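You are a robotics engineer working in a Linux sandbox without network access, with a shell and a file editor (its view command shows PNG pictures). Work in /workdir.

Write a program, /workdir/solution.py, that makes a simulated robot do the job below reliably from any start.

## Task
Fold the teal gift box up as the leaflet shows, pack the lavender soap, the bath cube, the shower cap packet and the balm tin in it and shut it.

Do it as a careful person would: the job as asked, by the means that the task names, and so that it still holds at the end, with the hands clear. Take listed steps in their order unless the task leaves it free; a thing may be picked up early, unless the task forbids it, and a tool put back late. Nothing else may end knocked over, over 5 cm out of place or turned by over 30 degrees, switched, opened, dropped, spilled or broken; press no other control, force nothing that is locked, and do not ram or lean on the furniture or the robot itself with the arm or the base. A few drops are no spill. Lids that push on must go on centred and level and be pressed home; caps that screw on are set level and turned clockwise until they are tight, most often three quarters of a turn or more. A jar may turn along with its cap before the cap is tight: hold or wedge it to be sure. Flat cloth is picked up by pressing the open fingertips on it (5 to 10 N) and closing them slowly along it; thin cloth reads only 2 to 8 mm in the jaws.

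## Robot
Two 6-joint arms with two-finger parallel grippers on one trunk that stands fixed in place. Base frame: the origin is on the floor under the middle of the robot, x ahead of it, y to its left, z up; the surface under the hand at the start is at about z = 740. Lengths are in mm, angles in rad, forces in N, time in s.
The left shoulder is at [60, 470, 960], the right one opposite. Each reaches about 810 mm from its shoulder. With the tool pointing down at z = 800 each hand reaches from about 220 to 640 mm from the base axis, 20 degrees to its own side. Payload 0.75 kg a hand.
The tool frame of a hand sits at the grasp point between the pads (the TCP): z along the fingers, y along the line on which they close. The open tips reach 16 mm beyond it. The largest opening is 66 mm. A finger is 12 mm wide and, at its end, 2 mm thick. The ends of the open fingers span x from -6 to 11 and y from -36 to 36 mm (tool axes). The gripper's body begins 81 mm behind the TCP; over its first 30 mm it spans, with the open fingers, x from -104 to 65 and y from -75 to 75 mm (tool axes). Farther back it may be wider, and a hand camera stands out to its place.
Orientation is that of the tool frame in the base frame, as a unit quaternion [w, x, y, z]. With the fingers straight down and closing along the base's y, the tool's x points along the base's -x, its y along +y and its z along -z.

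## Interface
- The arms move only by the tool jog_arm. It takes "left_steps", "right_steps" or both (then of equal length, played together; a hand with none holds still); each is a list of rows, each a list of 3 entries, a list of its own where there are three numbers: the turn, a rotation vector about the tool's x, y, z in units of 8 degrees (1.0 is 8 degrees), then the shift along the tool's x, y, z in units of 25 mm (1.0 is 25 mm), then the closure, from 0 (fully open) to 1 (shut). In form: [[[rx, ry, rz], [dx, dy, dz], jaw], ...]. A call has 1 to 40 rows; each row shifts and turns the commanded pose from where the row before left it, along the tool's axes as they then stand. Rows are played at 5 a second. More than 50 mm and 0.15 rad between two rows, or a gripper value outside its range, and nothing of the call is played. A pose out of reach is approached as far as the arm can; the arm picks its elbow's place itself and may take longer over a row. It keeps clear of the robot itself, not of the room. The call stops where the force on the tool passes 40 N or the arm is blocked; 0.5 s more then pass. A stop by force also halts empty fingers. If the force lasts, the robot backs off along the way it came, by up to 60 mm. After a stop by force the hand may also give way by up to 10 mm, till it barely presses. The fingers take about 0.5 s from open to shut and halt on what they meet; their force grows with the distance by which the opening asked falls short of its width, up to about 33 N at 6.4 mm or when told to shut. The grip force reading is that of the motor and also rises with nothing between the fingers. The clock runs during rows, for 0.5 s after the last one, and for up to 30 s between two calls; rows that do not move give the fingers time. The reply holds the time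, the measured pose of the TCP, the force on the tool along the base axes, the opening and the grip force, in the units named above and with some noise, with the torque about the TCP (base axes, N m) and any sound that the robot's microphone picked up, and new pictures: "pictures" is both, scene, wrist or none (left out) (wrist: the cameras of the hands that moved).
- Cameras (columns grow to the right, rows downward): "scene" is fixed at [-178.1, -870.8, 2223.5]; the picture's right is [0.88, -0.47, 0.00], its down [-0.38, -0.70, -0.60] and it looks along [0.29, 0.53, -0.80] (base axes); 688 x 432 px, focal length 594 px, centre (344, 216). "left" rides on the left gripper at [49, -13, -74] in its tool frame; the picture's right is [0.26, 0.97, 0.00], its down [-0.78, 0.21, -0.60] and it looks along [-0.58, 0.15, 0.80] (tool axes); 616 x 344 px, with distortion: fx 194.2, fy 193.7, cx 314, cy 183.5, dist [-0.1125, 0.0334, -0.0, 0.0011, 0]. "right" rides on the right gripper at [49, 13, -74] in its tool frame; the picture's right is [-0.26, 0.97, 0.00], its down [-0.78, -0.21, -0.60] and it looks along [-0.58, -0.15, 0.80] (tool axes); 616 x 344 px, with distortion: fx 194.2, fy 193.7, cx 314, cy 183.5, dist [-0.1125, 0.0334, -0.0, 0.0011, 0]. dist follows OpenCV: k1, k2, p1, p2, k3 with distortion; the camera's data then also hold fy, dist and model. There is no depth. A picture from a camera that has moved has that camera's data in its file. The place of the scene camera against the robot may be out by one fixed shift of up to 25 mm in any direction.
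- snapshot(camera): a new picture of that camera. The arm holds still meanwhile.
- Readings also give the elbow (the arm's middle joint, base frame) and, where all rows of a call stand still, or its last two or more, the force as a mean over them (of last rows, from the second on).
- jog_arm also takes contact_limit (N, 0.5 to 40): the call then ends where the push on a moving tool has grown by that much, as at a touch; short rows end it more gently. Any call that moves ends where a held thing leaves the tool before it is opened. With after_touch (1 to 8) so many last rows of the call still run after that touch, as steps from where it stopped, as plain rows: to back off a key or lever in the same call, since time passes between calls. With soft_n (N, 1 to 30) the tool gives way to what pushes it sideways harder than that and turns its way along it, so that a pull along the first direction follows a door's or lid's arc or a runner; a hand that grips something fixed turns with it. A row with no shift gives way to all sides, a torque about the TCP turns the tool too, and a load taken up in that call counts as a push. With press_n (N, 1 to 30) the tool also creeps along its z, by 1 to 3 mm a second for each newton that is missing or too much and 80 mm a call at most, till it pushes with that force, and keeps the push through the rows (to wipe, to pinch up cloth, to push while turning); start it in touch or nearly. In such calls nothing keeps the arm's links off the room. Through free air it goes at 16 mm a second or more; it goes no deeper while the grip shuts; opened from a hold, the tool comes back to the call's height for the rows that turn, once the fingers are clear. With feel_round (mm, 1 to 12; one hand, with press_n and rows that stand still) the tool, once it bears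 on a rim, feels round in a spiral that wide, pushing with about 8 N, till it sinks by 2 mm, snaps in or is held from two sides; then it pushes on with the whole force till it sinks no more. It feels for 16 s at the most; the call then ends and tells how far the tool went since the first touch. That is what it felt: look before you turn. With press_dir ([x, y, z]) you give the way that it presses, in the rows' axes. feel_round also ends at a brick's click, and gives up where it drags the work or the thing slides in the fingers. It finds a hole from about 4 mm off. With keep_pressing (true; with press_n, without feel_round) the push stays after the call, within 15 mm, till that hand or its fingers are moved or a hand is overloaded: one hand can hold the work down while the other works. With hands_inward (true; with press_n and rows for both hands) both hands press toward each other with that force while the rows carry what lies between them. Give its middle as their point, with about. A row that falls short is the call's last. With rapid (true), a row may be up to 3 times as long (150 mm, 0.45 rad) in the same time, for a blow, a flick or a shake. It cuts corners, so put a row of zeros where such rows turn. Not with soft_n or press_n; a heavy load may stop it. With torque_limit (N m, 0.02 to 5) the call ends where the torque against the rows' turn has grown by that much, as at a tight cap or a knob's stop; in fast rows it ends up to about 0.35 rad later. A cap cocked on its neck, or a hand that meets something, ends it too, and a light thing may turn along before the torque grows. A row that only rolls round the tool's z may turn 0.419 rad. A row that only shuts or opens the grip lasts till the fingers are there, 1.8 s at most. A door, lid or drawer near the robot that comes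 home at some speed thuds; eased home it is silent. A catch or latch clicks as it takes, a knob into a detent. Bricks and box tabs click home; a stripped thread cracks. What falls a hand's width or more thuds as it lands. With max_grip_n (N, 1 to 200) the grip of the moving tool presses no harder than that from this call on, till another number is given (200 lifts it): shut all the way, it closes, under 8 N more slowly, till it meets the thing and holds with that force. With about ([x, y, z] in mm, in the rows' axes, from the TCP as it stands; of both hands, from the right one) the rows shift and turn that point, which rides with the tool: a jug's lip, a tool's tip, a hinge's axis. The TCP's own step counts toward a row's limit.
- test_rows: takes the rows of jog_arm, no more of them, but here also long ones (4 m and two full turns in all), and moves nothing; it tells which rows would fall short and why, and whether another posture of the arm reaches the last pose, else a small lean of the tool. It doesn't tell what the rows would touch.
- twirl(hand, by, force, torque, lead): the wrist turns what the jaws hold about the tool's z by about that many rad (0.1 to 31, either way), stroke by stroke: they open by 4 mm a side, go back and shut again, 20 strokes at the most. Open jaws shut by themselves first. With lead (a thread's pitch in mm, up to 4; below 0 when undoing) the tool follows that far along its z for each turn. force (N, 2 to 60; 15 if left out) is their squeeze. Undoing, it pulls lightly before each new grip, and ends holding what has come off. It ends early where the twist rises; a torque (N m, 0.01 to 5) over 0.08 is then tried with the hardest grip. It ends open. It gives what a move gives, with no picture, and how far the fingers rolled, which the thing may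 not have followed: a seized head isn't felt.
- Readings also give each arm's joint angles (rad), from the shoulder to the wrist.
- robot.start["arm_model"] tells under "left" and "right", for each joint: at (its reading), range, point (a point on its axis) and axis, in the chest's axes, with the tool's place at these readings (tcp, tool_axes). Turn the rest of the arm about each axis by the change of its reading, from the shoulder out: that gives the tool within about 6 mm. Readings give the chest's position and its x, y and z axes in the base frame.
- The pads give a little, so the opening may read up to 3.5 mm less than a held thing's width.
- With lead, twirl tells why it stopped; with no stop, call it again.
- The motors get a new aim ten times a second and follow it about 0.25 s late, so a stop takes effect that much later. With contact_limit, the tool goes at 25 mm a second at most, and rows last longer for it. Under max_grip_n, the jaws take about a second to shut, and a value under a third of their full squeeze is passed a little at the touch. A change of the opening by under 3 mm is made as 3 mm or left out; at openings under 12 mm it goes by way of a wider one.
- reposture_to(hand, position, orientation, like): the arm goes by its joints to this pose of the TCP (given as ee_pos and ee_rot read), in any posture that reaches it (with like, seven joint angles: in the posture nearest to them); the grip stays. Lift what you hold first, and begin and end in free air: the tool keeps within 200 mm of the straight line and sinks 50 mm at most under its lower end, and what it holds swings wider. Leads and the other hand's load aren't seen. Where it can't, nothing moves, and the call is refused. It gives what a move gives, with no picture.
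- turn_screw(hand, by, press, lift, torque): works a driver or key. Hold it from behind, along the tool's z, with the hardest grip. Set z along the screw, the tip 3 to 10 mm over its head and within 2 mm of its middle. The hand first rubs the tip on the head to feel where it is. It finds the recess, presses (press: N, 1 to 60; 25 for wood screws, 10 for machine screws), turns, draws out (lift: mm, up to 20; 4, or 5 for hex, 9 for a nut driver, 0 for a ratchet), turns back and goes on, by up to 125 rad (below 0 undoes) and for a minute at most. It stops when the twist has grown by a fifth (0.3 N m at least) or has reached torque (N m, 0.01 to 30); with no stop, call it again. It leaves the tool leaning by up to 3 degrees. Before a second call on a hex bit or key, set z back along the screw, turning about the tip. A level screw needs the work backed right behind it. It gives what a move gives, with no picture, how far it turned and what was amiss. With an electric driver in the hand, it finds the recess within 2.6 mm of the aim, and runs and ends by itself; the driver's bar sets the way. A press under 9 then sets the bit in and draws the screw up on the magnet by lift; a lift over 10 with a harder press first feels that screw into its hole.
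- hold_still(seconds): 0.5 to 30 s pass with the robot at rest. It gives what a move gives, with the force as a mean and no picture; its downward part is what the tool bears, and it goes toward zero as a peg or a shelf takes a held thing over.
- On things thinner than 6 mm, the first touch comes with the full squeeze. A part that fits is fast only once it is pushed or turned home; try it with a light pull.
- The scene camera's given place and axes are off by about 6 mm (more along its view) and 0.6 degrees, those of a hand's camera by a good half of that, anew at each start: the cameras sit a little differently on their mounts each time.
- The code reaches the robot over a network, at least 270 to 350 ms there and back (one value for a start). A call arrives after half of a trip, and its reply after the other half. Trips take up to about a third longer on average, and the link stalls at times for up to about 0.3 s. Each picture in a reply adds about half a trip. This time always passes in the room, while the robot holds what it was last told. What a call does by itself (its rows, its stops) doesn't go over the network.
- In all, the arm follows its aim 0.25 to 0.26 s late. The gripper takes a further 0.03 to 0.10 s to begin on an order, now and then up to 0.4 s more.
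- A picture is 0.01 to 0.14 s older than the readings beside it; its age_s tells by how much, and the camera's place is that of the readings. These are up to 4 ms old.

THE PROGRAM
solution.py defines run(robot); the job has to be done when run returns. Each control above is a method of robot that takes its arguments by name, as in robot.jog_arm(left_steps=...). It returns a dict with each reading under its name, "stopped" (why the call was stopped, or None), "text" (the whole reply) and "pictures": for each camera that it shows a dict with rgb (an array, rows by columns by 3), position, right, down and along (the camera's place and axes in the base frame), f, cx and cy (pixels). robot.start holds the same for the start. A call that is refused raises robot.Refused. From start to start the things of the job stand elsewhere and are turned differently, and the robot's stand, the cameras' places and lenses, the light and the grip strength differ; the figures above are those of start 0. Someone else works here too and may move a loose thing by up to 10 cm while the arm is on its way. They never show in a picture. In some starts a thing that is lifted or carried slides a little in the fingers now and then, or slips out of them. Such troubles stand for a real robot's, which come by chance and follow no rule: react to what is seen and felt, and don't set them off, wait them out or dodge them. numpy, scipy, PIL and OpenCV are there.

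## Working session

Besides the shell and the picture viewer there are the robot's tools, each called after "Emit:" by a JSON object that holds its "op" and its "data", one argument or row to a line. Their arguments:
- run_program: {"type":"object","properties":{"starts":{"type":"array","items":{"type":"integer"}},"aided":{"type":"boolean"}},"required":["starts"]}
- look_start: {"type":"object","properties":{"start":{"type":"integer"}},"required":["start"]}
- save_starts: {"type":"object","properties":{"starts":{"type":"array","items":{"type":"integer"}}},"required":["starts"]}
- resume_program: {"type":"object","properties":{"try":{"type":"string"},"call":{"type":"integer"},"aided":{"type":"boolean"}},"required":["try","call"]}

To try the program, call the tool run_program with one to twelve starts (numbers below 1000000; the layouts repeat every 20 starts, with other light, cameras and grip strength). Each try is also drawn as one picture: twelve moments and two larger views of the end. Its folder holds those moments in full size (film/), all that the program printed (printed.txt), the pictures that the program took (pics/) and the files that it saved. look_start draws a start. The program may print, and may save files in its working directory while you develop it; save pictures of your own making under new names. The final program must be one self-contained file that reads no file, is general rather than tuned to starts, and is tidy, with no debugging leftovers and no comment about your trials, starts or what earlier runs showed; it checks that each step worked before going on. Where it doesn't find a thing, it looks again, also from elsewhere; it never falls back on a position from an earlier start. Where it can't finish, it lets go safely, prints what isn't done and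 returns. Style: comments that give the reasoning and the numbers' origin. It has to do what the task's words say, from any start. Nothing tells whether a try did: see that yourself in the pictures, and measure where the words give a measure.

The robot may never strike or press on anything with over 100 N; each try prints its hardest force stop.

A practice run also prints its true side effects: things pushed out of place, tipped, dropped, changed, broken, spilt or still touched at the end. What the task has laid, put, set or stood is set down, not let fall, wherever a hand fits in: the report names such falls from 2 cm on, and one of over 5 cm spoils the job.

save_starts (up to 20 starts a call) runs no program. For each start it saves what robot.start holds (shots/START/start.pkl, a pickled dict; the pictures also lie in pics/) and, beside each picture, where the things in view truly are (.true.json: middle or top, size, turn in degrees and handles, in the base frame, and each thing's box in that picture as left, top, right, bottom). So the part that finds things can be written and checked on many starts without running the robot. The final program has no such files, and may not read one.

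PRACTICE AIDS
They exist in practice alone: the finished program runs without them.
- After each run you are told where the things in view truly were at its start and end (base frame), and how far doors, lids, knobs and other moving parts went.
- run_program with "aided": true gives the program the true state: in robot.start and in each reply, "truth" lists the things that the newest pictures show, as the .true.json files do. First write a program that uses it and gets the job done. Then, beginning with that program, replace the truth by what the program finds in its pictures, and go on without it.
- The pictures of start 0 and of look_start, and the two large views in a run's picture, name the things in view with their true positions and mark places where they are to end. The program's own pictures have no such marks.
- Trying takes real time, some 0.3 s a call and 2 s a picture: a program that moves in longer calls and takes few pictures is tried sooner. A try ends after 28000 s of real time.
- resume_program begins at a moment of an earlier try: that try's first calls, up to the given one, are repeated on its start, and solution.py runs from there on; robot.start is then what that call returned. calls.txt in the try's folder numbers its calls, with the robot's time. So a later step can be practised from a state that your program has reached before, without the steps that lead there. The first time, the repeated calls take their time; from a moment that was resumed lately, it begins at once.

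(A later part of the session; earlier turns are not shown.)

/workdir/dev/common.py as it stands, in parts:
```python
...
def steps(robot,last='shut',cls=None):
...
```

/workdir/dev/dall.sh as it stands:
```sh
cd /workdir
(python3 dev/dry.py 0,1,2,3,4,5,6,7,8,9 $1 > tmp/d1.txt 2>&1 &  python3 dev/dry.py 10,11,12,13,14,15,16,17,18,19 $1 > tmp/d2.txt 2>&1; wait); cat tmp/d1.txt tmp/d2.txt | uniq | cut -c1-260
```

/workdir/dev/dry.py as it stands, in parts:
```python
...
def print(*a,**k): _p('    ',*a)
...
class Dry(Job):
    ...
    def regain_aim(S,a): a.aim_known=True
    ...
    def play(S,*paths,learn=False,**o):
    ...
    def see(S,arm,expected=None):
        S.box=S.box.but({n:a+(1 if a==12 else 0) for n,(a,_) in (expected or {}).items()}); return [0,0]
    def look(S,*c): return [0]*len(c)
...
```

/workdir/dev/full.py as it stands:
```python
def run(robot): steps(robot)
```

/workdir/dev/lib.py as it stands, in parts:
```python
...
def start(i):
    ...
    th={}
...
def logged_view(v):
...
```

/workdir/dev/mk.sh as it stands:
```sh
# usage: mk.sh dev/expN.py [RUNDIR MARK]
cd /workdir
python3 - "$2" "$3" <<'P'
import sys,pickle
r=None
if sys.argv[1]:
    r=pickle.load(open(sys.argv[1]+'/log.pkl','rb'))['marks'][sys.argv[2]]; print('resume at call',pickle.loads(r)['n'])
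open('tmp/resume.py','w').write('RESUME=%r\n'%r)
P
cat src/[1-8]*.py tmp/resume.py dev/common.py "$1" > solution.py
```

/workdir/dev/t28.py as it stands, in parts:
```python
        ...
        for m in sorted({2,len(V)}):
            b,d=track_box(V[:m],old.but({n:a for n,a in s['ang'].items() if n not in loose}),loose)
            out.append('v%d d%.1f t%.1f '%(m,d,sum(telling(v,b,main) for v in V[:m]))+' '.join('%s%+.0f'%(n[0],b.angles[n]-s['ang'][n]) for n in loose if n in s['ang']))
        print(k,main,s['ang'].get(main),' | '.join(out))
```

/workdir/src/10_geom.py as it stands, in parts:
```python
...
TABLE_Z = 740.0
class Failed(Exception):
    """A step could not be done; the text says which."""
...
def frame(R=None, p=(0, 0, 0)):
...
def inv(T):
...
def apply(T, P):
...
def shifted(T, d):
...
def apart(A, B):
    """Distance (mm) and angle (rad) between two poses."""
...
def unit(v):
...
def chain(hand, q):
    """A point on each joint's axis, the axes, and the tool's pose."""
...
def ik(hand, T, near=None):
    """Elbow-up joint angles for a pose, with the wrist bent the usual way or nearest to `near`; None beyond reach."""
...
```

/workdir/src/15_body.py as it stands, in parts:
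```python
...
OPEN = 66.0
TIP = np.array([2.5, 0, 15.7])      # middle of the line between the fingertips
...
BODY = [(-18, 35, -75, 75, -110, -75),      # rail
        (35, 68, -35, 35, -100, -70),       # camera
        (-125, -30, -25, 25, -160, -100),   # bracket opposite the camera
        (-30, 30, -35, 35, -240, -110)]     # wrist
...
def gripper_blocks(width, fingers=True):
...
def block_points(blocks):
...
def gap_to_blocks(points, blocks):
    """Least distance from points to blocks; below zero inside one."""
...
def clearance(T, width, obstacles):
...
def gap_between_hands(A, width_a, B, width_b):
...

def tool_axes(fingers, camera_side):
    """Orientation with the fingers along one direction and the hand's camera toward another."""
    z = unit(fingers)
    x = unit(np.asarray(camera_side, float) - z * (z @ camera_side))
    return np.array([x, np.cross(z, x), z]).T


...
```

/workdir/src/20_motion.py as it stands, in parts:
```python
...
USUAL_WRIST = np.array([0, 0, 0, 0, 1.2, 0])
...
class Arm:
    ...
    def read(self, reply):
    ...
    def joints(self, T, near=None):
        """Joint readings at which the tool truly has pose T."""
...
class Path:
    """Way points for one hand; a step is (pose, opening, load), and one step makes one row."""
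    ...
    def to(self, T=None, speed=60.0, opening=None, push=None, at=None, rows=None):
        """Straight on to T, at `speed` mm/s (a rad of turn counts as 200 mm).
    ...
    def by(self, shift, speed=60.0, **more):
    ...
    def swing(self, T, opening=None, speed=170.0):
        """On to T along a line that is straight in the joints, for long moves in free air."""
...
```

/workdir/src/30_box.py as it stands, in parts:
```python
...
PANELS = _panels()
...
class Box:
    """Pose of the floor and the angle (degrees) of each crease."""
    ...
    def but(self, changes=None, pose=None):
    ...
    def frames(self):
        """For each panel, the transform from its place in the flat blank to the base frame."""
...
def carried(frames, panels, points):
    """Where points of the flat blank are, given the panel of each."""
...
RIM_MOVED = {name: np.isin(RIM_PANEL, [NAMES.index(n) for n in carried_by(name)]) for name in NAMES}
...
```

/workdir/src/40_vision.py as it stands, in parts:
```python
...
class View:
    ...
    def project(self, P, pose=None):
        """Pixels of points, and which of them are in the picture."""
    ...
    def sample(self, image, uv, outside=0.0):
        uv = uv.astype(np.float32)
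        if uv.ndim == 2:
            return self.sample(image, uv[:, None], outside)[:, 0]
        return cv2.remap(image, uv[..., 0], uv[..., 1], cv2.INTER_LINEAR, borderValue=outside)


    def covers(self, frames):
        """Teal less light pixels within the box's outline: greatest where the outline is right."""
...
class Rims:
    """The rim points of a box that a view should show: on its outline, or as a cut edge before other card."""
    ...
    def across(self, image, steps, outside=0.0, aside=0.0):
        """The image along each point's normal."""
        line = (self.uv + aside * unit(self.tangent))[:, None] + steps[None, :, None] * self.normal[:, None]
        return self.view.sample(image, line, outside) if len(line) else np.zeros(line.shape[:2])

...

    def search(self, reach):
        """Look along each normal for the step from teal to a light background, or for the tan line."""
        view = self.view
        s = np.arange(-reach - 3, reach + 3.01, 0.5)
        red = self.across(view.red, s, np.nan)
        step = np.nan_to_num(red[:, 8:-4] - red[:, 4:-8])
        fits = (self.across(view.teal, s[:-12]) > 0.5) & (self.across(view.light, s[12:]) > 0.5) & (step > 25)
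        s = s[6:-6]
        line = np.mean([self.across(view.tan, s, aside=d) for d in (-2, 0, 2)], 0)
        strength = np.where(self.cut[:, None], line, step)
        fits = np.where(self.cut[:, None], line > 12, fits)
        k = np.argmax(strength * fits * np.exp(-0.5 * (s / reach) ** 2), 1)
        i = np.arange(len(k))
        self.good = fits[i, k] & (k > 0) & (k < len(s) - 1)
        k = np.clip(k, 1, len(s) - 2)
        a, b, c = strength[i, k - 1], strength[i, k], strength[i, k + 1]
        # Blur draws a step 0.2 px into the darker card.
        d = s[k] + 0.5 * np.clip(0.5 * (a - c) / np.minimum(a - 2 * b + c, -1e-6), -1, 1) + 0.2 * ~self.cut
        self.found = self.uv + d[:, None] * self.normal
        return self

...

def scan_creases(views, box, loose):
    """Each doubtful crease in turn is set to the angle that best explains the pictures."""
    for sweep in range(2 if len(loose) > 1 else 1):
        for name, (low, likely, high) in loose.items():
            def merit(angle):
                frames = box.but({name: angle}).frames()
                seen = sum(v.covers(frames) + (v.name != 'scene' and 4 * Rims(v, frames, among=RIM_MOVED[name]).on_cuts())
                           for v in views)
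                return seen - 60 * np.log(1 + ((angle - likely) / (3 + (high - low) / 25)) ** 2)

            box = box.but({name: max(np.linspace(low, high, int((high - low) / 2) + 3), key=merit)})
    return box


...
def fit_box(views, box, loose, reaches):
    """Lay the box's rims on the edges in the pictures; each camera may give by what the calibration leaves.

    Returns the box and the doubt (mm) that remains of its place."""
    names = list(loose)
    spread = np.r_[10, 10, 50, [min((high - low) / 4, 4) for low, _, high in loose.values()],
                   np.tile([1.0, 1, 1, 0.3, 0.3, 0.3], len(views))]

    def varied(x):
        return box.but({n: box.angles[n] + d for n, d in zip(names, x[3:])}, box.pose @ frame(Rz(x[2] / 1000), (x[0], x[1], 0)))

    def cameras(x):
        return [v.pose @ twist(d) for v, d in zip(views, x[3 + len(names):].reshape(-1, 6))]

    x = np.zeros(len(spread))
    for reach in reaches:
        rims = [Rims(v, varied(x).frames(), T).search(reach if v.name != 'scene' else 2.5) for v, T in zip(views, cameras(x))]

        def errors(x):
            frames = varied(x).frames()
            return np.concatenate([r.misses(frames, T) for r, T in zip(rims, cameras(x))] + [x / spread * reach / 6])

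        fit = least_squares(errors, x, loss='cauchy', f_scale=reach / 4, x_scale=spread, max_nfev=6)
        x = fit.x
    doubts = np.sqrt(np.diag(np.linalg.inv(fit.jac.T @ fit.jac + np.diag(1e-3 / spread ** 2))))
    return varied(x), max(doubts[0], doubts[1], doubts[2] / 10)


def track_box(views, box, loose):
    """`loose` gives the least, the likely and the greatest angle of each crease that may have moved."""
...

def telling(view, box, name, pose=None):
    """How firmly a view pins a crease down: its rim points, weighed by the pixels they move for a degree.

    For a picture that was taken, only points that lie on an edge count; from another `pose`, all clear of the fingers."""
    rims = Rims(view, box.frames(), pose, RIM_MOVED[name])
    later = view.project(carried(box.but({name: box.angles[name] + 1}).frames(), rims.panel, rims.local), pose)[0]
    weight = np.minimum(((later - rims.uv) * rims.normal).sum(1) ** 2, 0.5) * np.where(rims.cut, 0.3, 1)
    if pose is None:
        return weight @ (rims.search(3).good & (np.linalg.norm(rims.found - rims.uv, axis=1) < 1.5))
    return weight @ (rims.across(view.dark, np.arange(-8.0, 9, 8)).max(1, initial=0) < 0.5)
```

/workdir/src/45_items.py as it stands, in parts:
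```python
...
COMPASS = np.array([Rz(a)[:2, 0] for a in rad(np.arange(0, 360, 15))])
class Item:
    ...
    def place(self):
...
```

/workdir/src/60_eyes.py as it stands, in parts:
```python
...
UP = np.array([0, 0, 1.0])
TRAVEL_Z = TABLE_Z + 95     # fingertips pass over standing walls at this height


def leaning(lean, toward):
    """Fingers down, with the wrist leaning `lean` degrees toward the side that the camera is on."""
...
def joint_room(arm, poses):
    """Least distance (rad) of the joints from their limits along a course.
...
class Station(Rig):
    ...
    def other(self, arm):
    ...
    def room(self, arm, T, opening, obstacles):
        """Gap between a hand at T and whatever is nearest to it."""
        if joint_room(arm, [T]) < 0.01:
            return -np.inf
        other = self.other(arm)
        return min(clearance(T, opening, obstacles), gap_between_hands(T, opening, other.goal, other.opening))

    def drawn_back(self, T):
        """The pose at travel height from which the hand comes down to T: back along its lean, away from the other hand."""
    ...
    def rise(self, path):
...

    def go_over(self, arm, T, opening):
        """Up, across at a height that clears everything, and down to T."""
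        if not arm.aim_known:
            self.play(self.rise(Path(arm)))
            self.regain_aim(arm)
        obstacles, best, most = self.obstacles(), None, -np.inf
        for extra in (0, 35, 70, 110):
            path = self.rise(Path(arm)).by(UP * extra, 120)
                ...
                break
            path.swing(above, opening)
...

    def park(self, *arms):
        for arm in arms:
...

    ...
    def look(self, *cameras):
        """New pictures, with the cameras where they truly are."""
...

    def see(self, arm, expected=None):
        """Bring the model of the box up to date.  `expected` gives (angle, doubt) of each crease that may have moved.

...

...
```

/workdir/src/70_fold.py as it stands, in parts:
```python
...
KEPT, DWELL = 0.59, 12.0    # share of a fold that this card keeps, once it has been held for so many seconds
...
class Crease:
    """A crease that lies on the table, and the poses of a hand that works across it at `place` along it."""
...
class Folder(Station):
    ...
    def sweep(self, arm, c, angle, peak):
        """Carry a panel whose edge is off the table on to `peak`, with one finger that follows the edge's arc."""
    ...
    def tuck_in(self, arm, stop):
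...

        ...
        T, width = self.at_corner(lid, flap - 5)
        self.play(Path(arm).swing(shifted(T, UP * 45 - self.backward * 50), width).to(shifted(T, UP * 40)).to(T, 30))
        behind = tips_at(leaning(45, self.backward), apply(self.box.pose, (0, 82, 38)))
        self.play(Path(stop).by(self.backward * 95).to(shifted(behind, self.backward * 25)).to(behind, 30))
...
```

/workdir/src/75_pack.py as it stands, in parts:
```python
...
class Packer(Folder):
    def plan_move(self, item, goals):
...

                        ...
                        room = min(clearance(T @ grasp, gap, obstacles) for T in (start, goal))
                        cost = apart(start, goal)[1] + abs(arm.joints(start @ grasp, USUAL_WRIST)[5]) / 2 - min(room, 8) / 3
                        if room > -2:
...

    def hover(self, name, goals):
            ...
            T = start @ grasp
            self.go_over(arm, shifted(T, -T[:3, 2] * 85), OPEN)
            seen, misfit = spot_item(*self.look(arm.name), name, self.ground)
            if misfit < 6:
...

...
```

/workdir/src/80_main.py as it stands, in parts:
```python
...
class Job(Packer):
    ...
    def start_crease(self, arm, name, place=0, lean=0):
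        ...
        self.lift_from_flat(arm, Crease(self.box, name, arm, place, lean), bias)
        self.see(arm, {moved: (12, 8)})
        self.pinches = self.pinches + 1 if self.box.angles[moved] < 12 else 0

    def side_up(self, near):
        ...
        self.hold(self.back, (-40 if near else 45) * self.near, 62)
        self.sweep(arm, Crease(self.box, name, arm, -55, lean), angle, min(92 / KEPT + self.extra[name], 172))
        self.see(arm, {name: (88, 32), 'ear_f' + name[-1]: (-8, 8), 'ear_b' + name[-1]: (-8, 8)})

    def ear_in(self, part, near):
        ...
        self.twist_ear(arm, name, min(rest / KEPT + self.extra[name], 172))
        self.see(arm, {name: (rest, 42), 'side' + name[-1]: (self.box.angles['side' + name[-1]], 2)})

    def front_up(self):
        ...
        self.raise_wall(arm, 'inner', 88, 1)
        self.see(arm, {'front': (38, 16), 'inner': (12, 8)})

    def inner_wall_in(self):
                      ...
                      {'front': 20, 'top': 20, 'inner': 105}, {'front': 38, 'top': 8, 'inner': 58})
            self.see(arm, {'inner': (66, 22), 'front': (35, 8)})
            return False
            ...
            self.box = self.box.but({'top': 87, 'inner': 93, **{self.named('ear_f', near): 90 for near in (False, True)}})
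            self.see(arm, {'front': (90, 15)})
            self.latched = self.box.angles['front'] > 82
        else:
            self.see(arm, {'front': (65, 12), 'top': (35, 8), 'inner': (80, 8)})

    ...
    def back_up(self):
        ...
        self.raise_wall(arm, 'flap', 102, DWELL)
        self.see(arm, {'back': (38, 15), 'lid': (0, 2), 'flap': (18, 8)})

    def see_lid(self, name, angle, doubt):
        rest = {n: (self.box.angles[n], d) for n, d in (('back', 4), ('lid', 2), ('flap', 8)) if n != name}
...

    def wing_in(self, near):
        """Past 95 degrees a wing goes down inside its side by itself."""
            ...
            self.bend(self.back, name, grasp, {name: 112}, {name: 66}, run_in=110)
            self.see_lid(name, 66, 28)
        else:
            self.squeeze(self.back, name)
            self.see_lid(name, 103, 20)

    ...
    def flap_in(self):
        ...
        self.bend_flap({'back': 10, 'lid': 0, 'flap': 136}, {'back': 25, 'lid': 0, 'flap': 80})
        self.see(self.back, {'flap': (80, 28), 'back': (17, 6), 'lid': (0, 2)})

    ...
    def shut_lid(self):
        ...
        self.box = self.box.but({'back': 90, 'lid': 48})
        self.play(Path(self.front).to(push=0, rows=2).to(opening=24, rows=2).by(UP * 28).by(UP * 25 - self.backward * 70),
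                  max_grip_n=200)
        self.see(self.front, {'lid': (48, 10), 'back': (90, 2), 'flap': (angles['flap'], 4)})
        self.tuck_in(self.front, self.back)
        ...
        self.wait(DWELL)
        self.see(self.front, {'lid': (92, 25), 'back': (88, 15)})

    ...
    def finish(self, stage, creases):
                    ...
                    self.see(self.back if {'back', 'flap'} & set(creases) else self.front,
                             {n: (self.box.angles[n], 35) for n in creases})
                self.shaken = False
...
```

View /workdir/runs/045_start19/film.png

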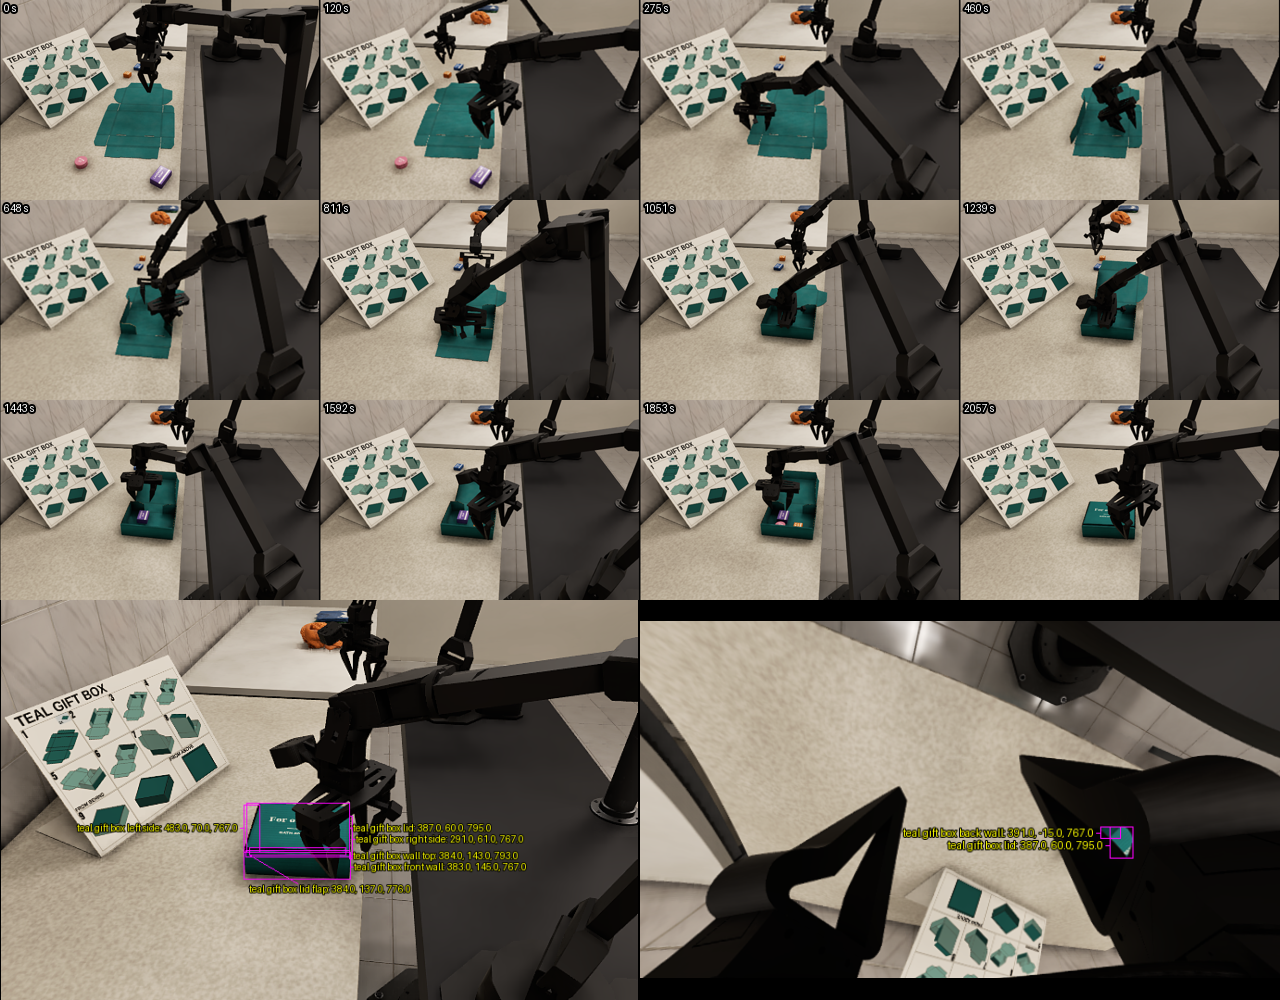

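```bash
cd /workdir; python3 - <<'E'
p='src/40_vision.py'; s=open(p).read()
s=s.replace('''each camera may give by what the calibration leaves.

    Returns the box and the doubt (mm) that remains of its place."""''','''each camera may give by what the calibration leaves."""''')
s=s.replace('''        fit = least_squares(errors, x, loss='cauchy', f_scale=reach / 4, x_scale=spread, max_nfev=6)
        x = fit.x
    doubts = np.sqrt(np.diag(np.linalg.inv(fit.jac.T @ fit.jac + np.diag(1e-3 / spread ** 2))))
    return varied(x), max(doubts[0], doubts[1], doubts[2] / 10)
''','''        x = least_squares(errors, x, loss='cauchy', f_scale=reach / 4, x_scale=spread, max_nfev=6).x
    return varied(x)
''')
a=s.index("def telling(")
s=s[:a]+'''def telling(view, box, what, pose=None):
    """How firmly a view pins down a crease or the box's place: rim points, weighed by how far a degree or mm moves them.

    In a picture that was taken, only points that lie on an edge count; from another `pose`, all that the fingers leave free."""
    if what in PLACE:
        rims, nudged = Rims(view, box.frames(), pose), box.but(pose=box.pose @ PLACE[what])
    else:
        rims, nudged = Rims(view, box.frames(), pose, RIM_MOVED[what]), box.but({what: box.angles[what] + 1})
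    shift = ((view.project(carried(nudged.frames(), rims.panel, rims.local), pose)[0] - rims.uv) * rims.normal).sum(1)
    weight = np.minimum(shift ** 2, 0.5) * np.where(rims.cut, 0.3, 1)       # tan lines are often broken or unlit
    if pose is None:
        return weight @ (rims.search(3).good & (np.linalg.norm(rims.found - rims.uv, axis=1) < 1.5))
    return weight @ (rims.across(view.dark, np.arange(-8.0, 9, 8)).max(1, initial=0) < 0.5)
'''
s=s.replace('''def scan_creases(''','''PLACE = {'x': frame(None, (1, 0, 0)), 'y': frame(None, (0, 1, 0))}


def scan_creases(''')
s=s.replace("self.view.sample(image, line, outside) if len(line) else np.zeros(line.shape[:2])","self.view.sample(image, line, outside) if len(line) else np.zeros(line.shape[:2])")
s=s.replace("borderValue=outside)\n\n\n    def covers","borderValue=outside)\n\n    def covers")
open(p,'w').write(s)

p='src/60_eyes.py'; s=open(p).read()
a=s.index("    def go_over("); b=s.index("    def park(")
s=s[:a]+'''    def route(self, arm, T, opening):
        """Up, across at a height that clears everything, and down to T.  Returns the path and the least gap on the way across."""
        obstacles, best, most = self.obstacles(), None, -np.inf
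        for extra in (0, 35, 70, 110):
            path = self.rise(Path(arm)).by(UP * extra, 120)
            first, above = len(path.steps), shifted(self.drawn_back(T), UP * extra)
            if joint_room(arm, [path.end[0]]) < 0 or joint_room(arm, [above]) < 0:
                break
            path.swing(above, opening)
            room = min(self.room(arm, pose, width, obstacles) for pose, width, _ in path.steps[first:])
            if room > most + 1:
                best, most = path.to(self.drawn_back(T), 120).to(T, 90), room
            if room > 12:
                break
        return best, most

    def go_over(self, arm, T, opening):
        if not arm.aim_known:
            self.play(self.rise(Path(arm)))
            self.regain_aim(arm)
        path, _ = self.route(arm, T, opening)
        if path is None:
            raise Failed('the %s hand cannot reach %s' % (arm.name, T[:3, 3].round()))
        self.play(path, learn=True)

'''+s[b:]
a=s.index("    def see("); b=s.index("    def search(")
s=s[:a]+'''    def about(self, name, doubt):
        angle = self.box.angles[name]
        return angle - doubt, angle, angle + doubt

    def vantage(self, arm, view, what, used):
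        """A new pose for the hand, with the way there free, from which its camera tells most about a crease or the place."""
        panel = 'floor' if what in PLACE else what
        middle = apply(self.box.frames()[panel], np.r_[PANELS[panel][3].mean(0), 0])
        boxes = [self.box] if what in PLACE else [self.box.but({what: a}) for a in self.about(what, 6)]
        mount, obstacles, options = self.mounts[arm.name] @ arm.mount, self.obstacles(), []
        for lean, distance, toward in product((8, 35), (180, 240), COMPASS[::3]):
            R = leaning(lean, np.r_[toward, 0])
            sight = R @ unit(TIP + (18, 0, 0) - mount[:3, 3])       # just over the fingertips
            T = frame(R, middle - sight * distance - R @ mount[:3, 3])
            if joint_room(arm, [T]) > 0.4 and all(apart(T, U)[0] > 50 for U in used) and self.room(arm, T, OPEN, obstacles) > 25 \\
                    and apply(T, block_points(gripper_blocks(OPEN)))[:, 0].max() < LEAFLET_X:
                options.append((min(telling(view, box, what, T @ mount) for box in boxes), T))
        options.sort(key=lambda option: -option[0])
        return next((T for _, T in options[:5] if self.route(arm, T, OPEN)[1] > 8), None)

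    def see(self, arm, loose=None):
        """Bring the model of the box up to date; `loose` is as for track_box.

        While the pictures leave something unconfirmed, the hand looks again from where that shows best."""
        loose, guess = loose or {}, self.box
        needs = {name: 2.0 for name, (low, _, high) in loose.items() if high - low > 20} | dict.fromkeys(PLACE, 5.0)
        views, used = self.look('scene', arm.name), [arm.goal]
        for looks_left in (3, 2, 1, 0):
            self.box = track_box(views, guess, loose)
            met = {what: sum(telling(view, self.box, what) for view in views[1:]) / need for what, need in needs.items()}
            worst = min(met, key=met.get)
            T = self.vantage(arm, views[-1], worst, used) if looks_left and met[worst] < 1 else None
            if T is None:
                return views
            self.go_over(arm, T, OPEN)
            views, used = views + self.look(arm.name), used + [T]

'''+s[b:]
s=s.replace("TRAVEL_Z = TABLE_Z + 95     # fingertips pass over standing walls at this height\n","TRAVEL_Z = TABLE_Z + 95     # fingertips pass over standing walls at this height\nLEAFLET_X = 600             # the leaflet stands behind the work, from about here on\n")
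open(p,'w').write(s)

p='src/75_pack.py'; s=open(p).read()
s=s.replace("cost = apart(start, goal)[1] + abs(arm.joints(start @ grasp, USUAL_WRIST)[5]) / 2 - min(room, 8) / 3","cost = apart(arm.goal, start @ grasp)[1] + apart(start, goal)[1] / 2 - min(room, 8) / 3")
s=s.replace("""            self.go_over(arm, shifted(T, -T[:3, 2] * 85), OPEN)
            seen""","""            self.go_over(arm, shifted(T, -T[:3, 2] * 85), OPEN)
            seen""")
open(p,'w').write(s)

p='src/70_fold.py'; s=open(p).read()
s=s.replace("""        self.play(Path(arm).swing(shifted(T, UP * 45 - self.backward * 50), width).to(shifted(T, UP * 40)).to(T, 30))
""","""        self.go_over(arm, shifted(T, UP * 45 - self.backward * 50), width)
        self.play(Path(arm).to(shifted(T, UP * 40)).to(T, 30))
""")
open(p,'w').write(s)

p='src/80_main.py'; s=open(p).read()
s=s.replace("self.see(arm, {moved: (12, 8)})","self.see(arm, {moved: (0, 12, 40)})")
s=s.replace("""        self.sweep(arm, Crease(self.box, name, arm, -55, lean), angle, min(92 / KEPT + self.extra[name], 172))
        self.see(arm, {name: (88, 32), 'ear_f' + name[-1]: (-8, 8), 'ear_b' + name[-1]: (-8, 8)})""",
"""        self.sweep(arm, Crease(self.box, name, arm, -55, lean), angle, min(92 / KEPT + self.extra[name], 172))
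        # So far over, the ears meet the end walls and bend back a little.
        self.see(arm, {name: (angle - 5, 89, 104), 'ear_f' + name[-1]: (-45, -12, 3), 'ear_b' + name[-1]: (-45, -12, 3)})""")
s=s.replace("self.see(arm, {name: (rest, 42), 'side' + name[-1]: (self.box.angles['side' + name[-1]], 2)})","self.see(arm, {name: (angle - 10, rest, 108), 'side' + name[-1]: self.about('side' + name[-1], 6)})")
s=s.replace("self.see(arm, {'front': (38, 16), 'inner': (12, 8)})","self.see(arm, {'front': (0, 42, 60), 'inner': (0, 12, 40)})")
s=s.replace("self.see(arm, {'inner': (66, 22), 'front': (35, 8)})","self.see(arm, {'inner': (5, 66, 95), 'front': (10, 35, 55)})")
s=s.replace("self.see(arm, {'front': (90, 15)})","self.see(arm, {'front': (45, 89, 92)})")
s=s.replace("self.see(arm, {'front': (65, 12), 'top': (35, 8), 'inner': (80, 8)})","self.see(arm, {'front': (30, 55, 92), 'top': (0, 35, 88), 'inner': (50, 80, 110)})")
s=s.replace("self.see(arm, {'back': (38, 15), 'lid': (0, 2), 'flap': (18, 8)})","self.see(arm, {'back': (0, 37, 60), 'lid': (-4, 2, 12), 'flap': (0, 20, 45)})")
a=s.index("    def see_lid("); b=s.index("    def wing_in(")
s=s[:a]+'''    def see_wing(self, name, likely):
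        wing = (self.box.angles[name] - 10, likely, likely + 15)
        self.see(self.back, {name: wing, 'back': self.about('back', 10), 'lid': self.about('lid', 5), 'flap': (-5, 10, 35)})

'''+s[b:]
s=s.replace("self.see_lid(name, 66, 28)","self.see_wing(name, 66)").replace("self.see_lid(name, 103, 20)","self.see_wing(name, 103)")
s=s.replace("self.see(self.back, {'flap': (80, 28), 'back': (17, 6), 'lid': (0, 2)})","self.see(self.back, {'flap': (0, 80, 95), 'back': (0, 17, 40), 'lid': self.about('lid', 5)})")
s=s.replace("""        self.play(Path(self.front).to(push=0, rows=2).to(opening=24, rows=2).by(UP * 28).by(UP * 25 - self.backward * 70),
                  max_grip_n=200)
        self.see(self.front, {'lid': (48, 10), 'back': (90, 2), 'flap': (angles['flap'], 4)})""",
"""        path = Path(self.front).to(push=0, rows=2).to(opening=24, rows=2)
        self.play(path.by(-path.end[0][:3, 2] * 70).by(UP * 10 - self.backward * 80), max_grip_n=200)     # out under the flap
        self.see(self.front, {'lid': (20, 48, 70), 'back': (80, 90, 92), 'flap': self.about('flap', 25)})""")
s=s.replace("self.see(self.front, {'lid': (92, 25), 'back': (88, 15)})","self.see(self.front, {'lid': (20, 91, 96), 'back': (35, 88, 91), 'flap': (0, 88, 100)})")
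s=s.replace("{n: (self.box.angles[n], 35) for n in creases})","{n: (-15, self.box.angles[n], 105) for n in creases})")
open(p,'w').write(s)
p='dev/dry.py'; s=open(p).read()
s=s.replace("for n,(a,_) in (expected or {}).items()","for n,(_,a,_) in (expected or {}).items()")
open(p,'w').write(s)
p='dev/t28.py'; s=open(p).read()
s=s.replace("b,d=track_box(","d=0;b=track_box(").replace("'v%d d%.1f t%.1f '%(m,d,sum(telling(v,b,main) for v in V[:m]))","'v%d x%.0f y%.0f t%.1f '%(m,*[sum(telling(v,b,w) for v in V[1:m]) for w in('x','y',main)])")
open(p,'w').write(s)
E
python3 dev/t28.py runs/045_start19; cat > tmp/t.py <<'E'
exec(open('/workdir/dev/lib.py').read())
o=pickle.load(open('runs/045_start19/log.pkl','rb')); s0,_=start(19)
class Fake: start=s0
class J(Job):
    def picture(S,c): return s0['pictures'][c]
S=J(Fake)
for k,hand,what in((17,'left','side-'),(22,'left','side+'),(22,'left','ear_f+'),(22,'left','ear_b+'),(24,'left','ear_f-'),(28,'right','ear_b+'),(36,'right','flap'),(40,'right','wing-'),(42,'right','wing+'),(42,'right','y'),(82,'left','flap'),(83,'left','flap')):
    s=o['shots'][k]; S.box=Box(*s['fit']); V=logged_view([v for v in s['views'] if v['name']==hand][-1])
    for h,a in S.arms.items(): a.goal,a.opening=s['tools'][h]; a.q=ik(h,a.goal); a.aim_known=True
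    t=time.time(); T=S.vantage(S.arms[hand],V,what,[])
    print(k,what,'%.1fs'%(time.time()-t),None if T is None else (T[:3,3].round(),T[:3,2].round(1),'%.1f'%telling(V,S.box,what,T@S.mounts[hand])))
E
python3 tmp/t.py
```

```text
14 side- 2.7 v2 x35 y4 t2.5 s+0
15 side- 3.1 v2 x35 y4 t2.3 s+0
17 side- 17.9 v2 x34 y4 t0.5 s-1
18 side- 87.9 v2 x31 y3 t12.0 s+1 e+2 e-0 | v3 x44 y6 t12.9 s+2 e+2 e-0
20 side+ 4.7 v2 x48 y7 t0.8 s-0 | v3 x77 y11 t1.4 s-0
21 side+ 17.9 v2 x50 y7 t1.2 s-1
22 side+ 90.8 v2 x45 y6 t1.3 s+0 e+18 e-0
24 ear_f- 86.9 v2 x20 y19 t1.1 e-1 s+0
25 ear_f+ 87.8 v2 x19 y15 t1.2 e-0 s-0
27 ear_b- 92.2 v2 x20 y16 t1.0 e+0 s+0
28 ear_b+ 92.9 v2 x40 y32 t0.8 e-0 s-0
30 inner 0.4 v2 x9 y19 t2.3 i-0
31 inner 8.5 v2 x9 y12 t1.0 i-3 | v3 x37 y24 t4.8 i-1
32 front 42.6 v2 x7 y15 t10.5 f+0 i-1 | v3 x32 y43 t20.9 f+0 i-1
33 inner 66.6 v2 x7 y16 t7.7 i-1 f+1 | v3 x23 y34 t11.5 i+0 f+0
34 front 89.5 v2 x12 y27 t19.0 f-0
35 flap 0.5 v2 x10 y19 t1.3 f-0
36 flap 9.3 v2 x11 y19 t0.5 f-0
37 flap 23.7 v2 x11 y19 t0.7 f-0 | v3 x45 y30 t3.2 f-0
38 back 35.0 v2 x5 y24 t24.1 b+2 l-4 f+2 | v3 x36 y59 t40.5 b-0 l+0 f+1
39 wing- 65.9 v2 x26 y8 t9.0 w-0 b-1 l+0 f+1 | v4 x88 y47 t17.9 w+0 b+0 l+0 f+0
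40 wing- 103.0 v2 x7 y9 t0.4 w+1 b-1 l+2 f-1 | v3 x17 y14 t0.0 w-1 b+0 l+0 f-0
41 wing+ 64.9 v2 x38 y26 t5.2 w+1 b-0 l+0 f-1 | v3 x60 y42 t10.4 w+1 b-0 l+0 f-1
42 wing+ 103.5 v2 x17 y19 t0.4 w+0 b-1 l+1 f-0 | v4 x97 y63 t1.7 w+0 b-0 l+0 f-0
43 flap 80.3 v2 x15 y16 t10.0 f-0 b-0 l+0 | v3 x49 y65 t11.7 f+0 b-1 l+1
82 lid 48.7 v2 x0 y15 t5.0 l+1 b-1 f+6 | v3 x28 y54 t34.8 l+0 b-0 f-0
83 lid 90.4 v2 x4 y4 t9.8 l-4 b+3 | v4 x33 y34 t60.9 l-4 b+4
17 side- 0.2s (array([459.,  87., 825.]), array([ 0.4, -0.4, -0.8]), '17.3')
22 side+ 0.2s (array([339.,  90., 916.]), array([-0.1, -0.1, -1. ]), '18.8')
22 ear_f+ 0.3s (array([340., 199., 920.]), array([-0.1, -0.1, -1. ]), '4.9')
22 ear_b+ 0.2s (array([317., -38., 866.]), array([-0.1, -0.1, -1. ]), '9.6')
24 ear_f- 0.2s (array([403., 120., 848.]), array([ 0.6, -0. , -0.8]), '4.0')
28 ear_b+ 0.3s (array([301., -75., 865.]), array([ 0.1, -0. , -1. ]), '1.0')
36 flap 0.3s (array([ 368., -304.,  820.]), array([ 0. ,  0.6, -0.8]), '13.8')
40 wing- 0.2s (array([439., -51., 900.]), array([ 0.4, -0.4, -0.8]), '8.1')
42 wing+ 0.2s (array([ 302., -119.,  914.]), array([-0.1,  0.1, -1. ]), '9.0')
42 y 0.1s (array([284.,  81., 853.]), array([ 0.6, -0. , -0.8]), '47.2')
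82 flap 0.2s (array([329., 106., 961.]), array([ 0.6, -0. , -0.8]), '8.3')
83 flap 0.3s (array([352.,  88., 854.]), array([ 0.4,  0.4, -0.8]), '0.0')
```

```bash
cd /workdir; python3 - <<'E'
p='src/60_eyes.py'; s=open(p).read()
s=s.replace('''            worst = min(met, key=met.get)
            T = self.vantage(arm, views[-1], worst, used) if looks_left and met[worst] < 1 else None
            if T is None:
''','''            poses = (self.vantage(arm, views[-1], what, used) for what in sorted(met, key=met.get) if looks_left and met[what] < 1)
            T = next((T for T in poses if T is not None), None)
            if T is None:
''')
s=s.replace("return next((T for _, T in options[:5] if self.route(arm, T, OPEN)[1] > 8), None)","return next((T for merit, T in options[:5] if merit > 0.5 and self.route(arm, T, OPEN)[1] > 8), None)")
s=s.replace('''        return min(clearance(T, opening, obstacles), gap_between_hands(T, opening, other.goal, other.opening))
''','''        return min(clearance(T, opening, obstacles), gap_between_hands(T, opening, other.goal, other.opening),
                   gap_to_forearm(T, other.name, other.goal), gap_to_forearm(other.goal, arm.name, T))
''')
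open(p,'w').write(s)
p='src/15_body.py'; s=open(p).read()
s=s.replace('''def tool_axes(''','''def gap_to_forearm(A, hand, B):
    """From a gripper at A to the forearm, about 35 mm in radius, of the hand that is at B."""
    elbow, wrist = chain(hand, ik(hand, B))[0][2:4]
    return gap_to_blocks(apply(inv(A), np.linspace(elbow, wrist, 8)), np.array(BODY, float)) - 35


def tool_axes(''')
open(p,'w').write(s)
E
python3 dev/dry.py 19,7 v; sh dev/mk.sh dev/full.py
```

```text
19 708s cub0/35 soa0/15 tin0/15 soa0/67 cub22/128 tin0/67 cap0/126 | plat 14 shut/shut_lid | table 10 inner/press_tabs | leaf -2 wingF/bend | reach 16 shut/park* | joint 112 pack/move_item | q4 181 inner/bend | hands 17 inner/press_tabs | item 74 inner/roll_front*
7 693s tin0/15 cap0/15 soa0/128 cub0/67 tin12/127 cap0/71 | plat 13 shut/shut_lid | table 10 inner/press_tabs | leaf -10 wingF/bend | reach 9 pack/move_item | joint 41 pack/move_item | q4 172 inner/bend | hands 17 inner/press_tabs | item 72 inner/roll_front*
```

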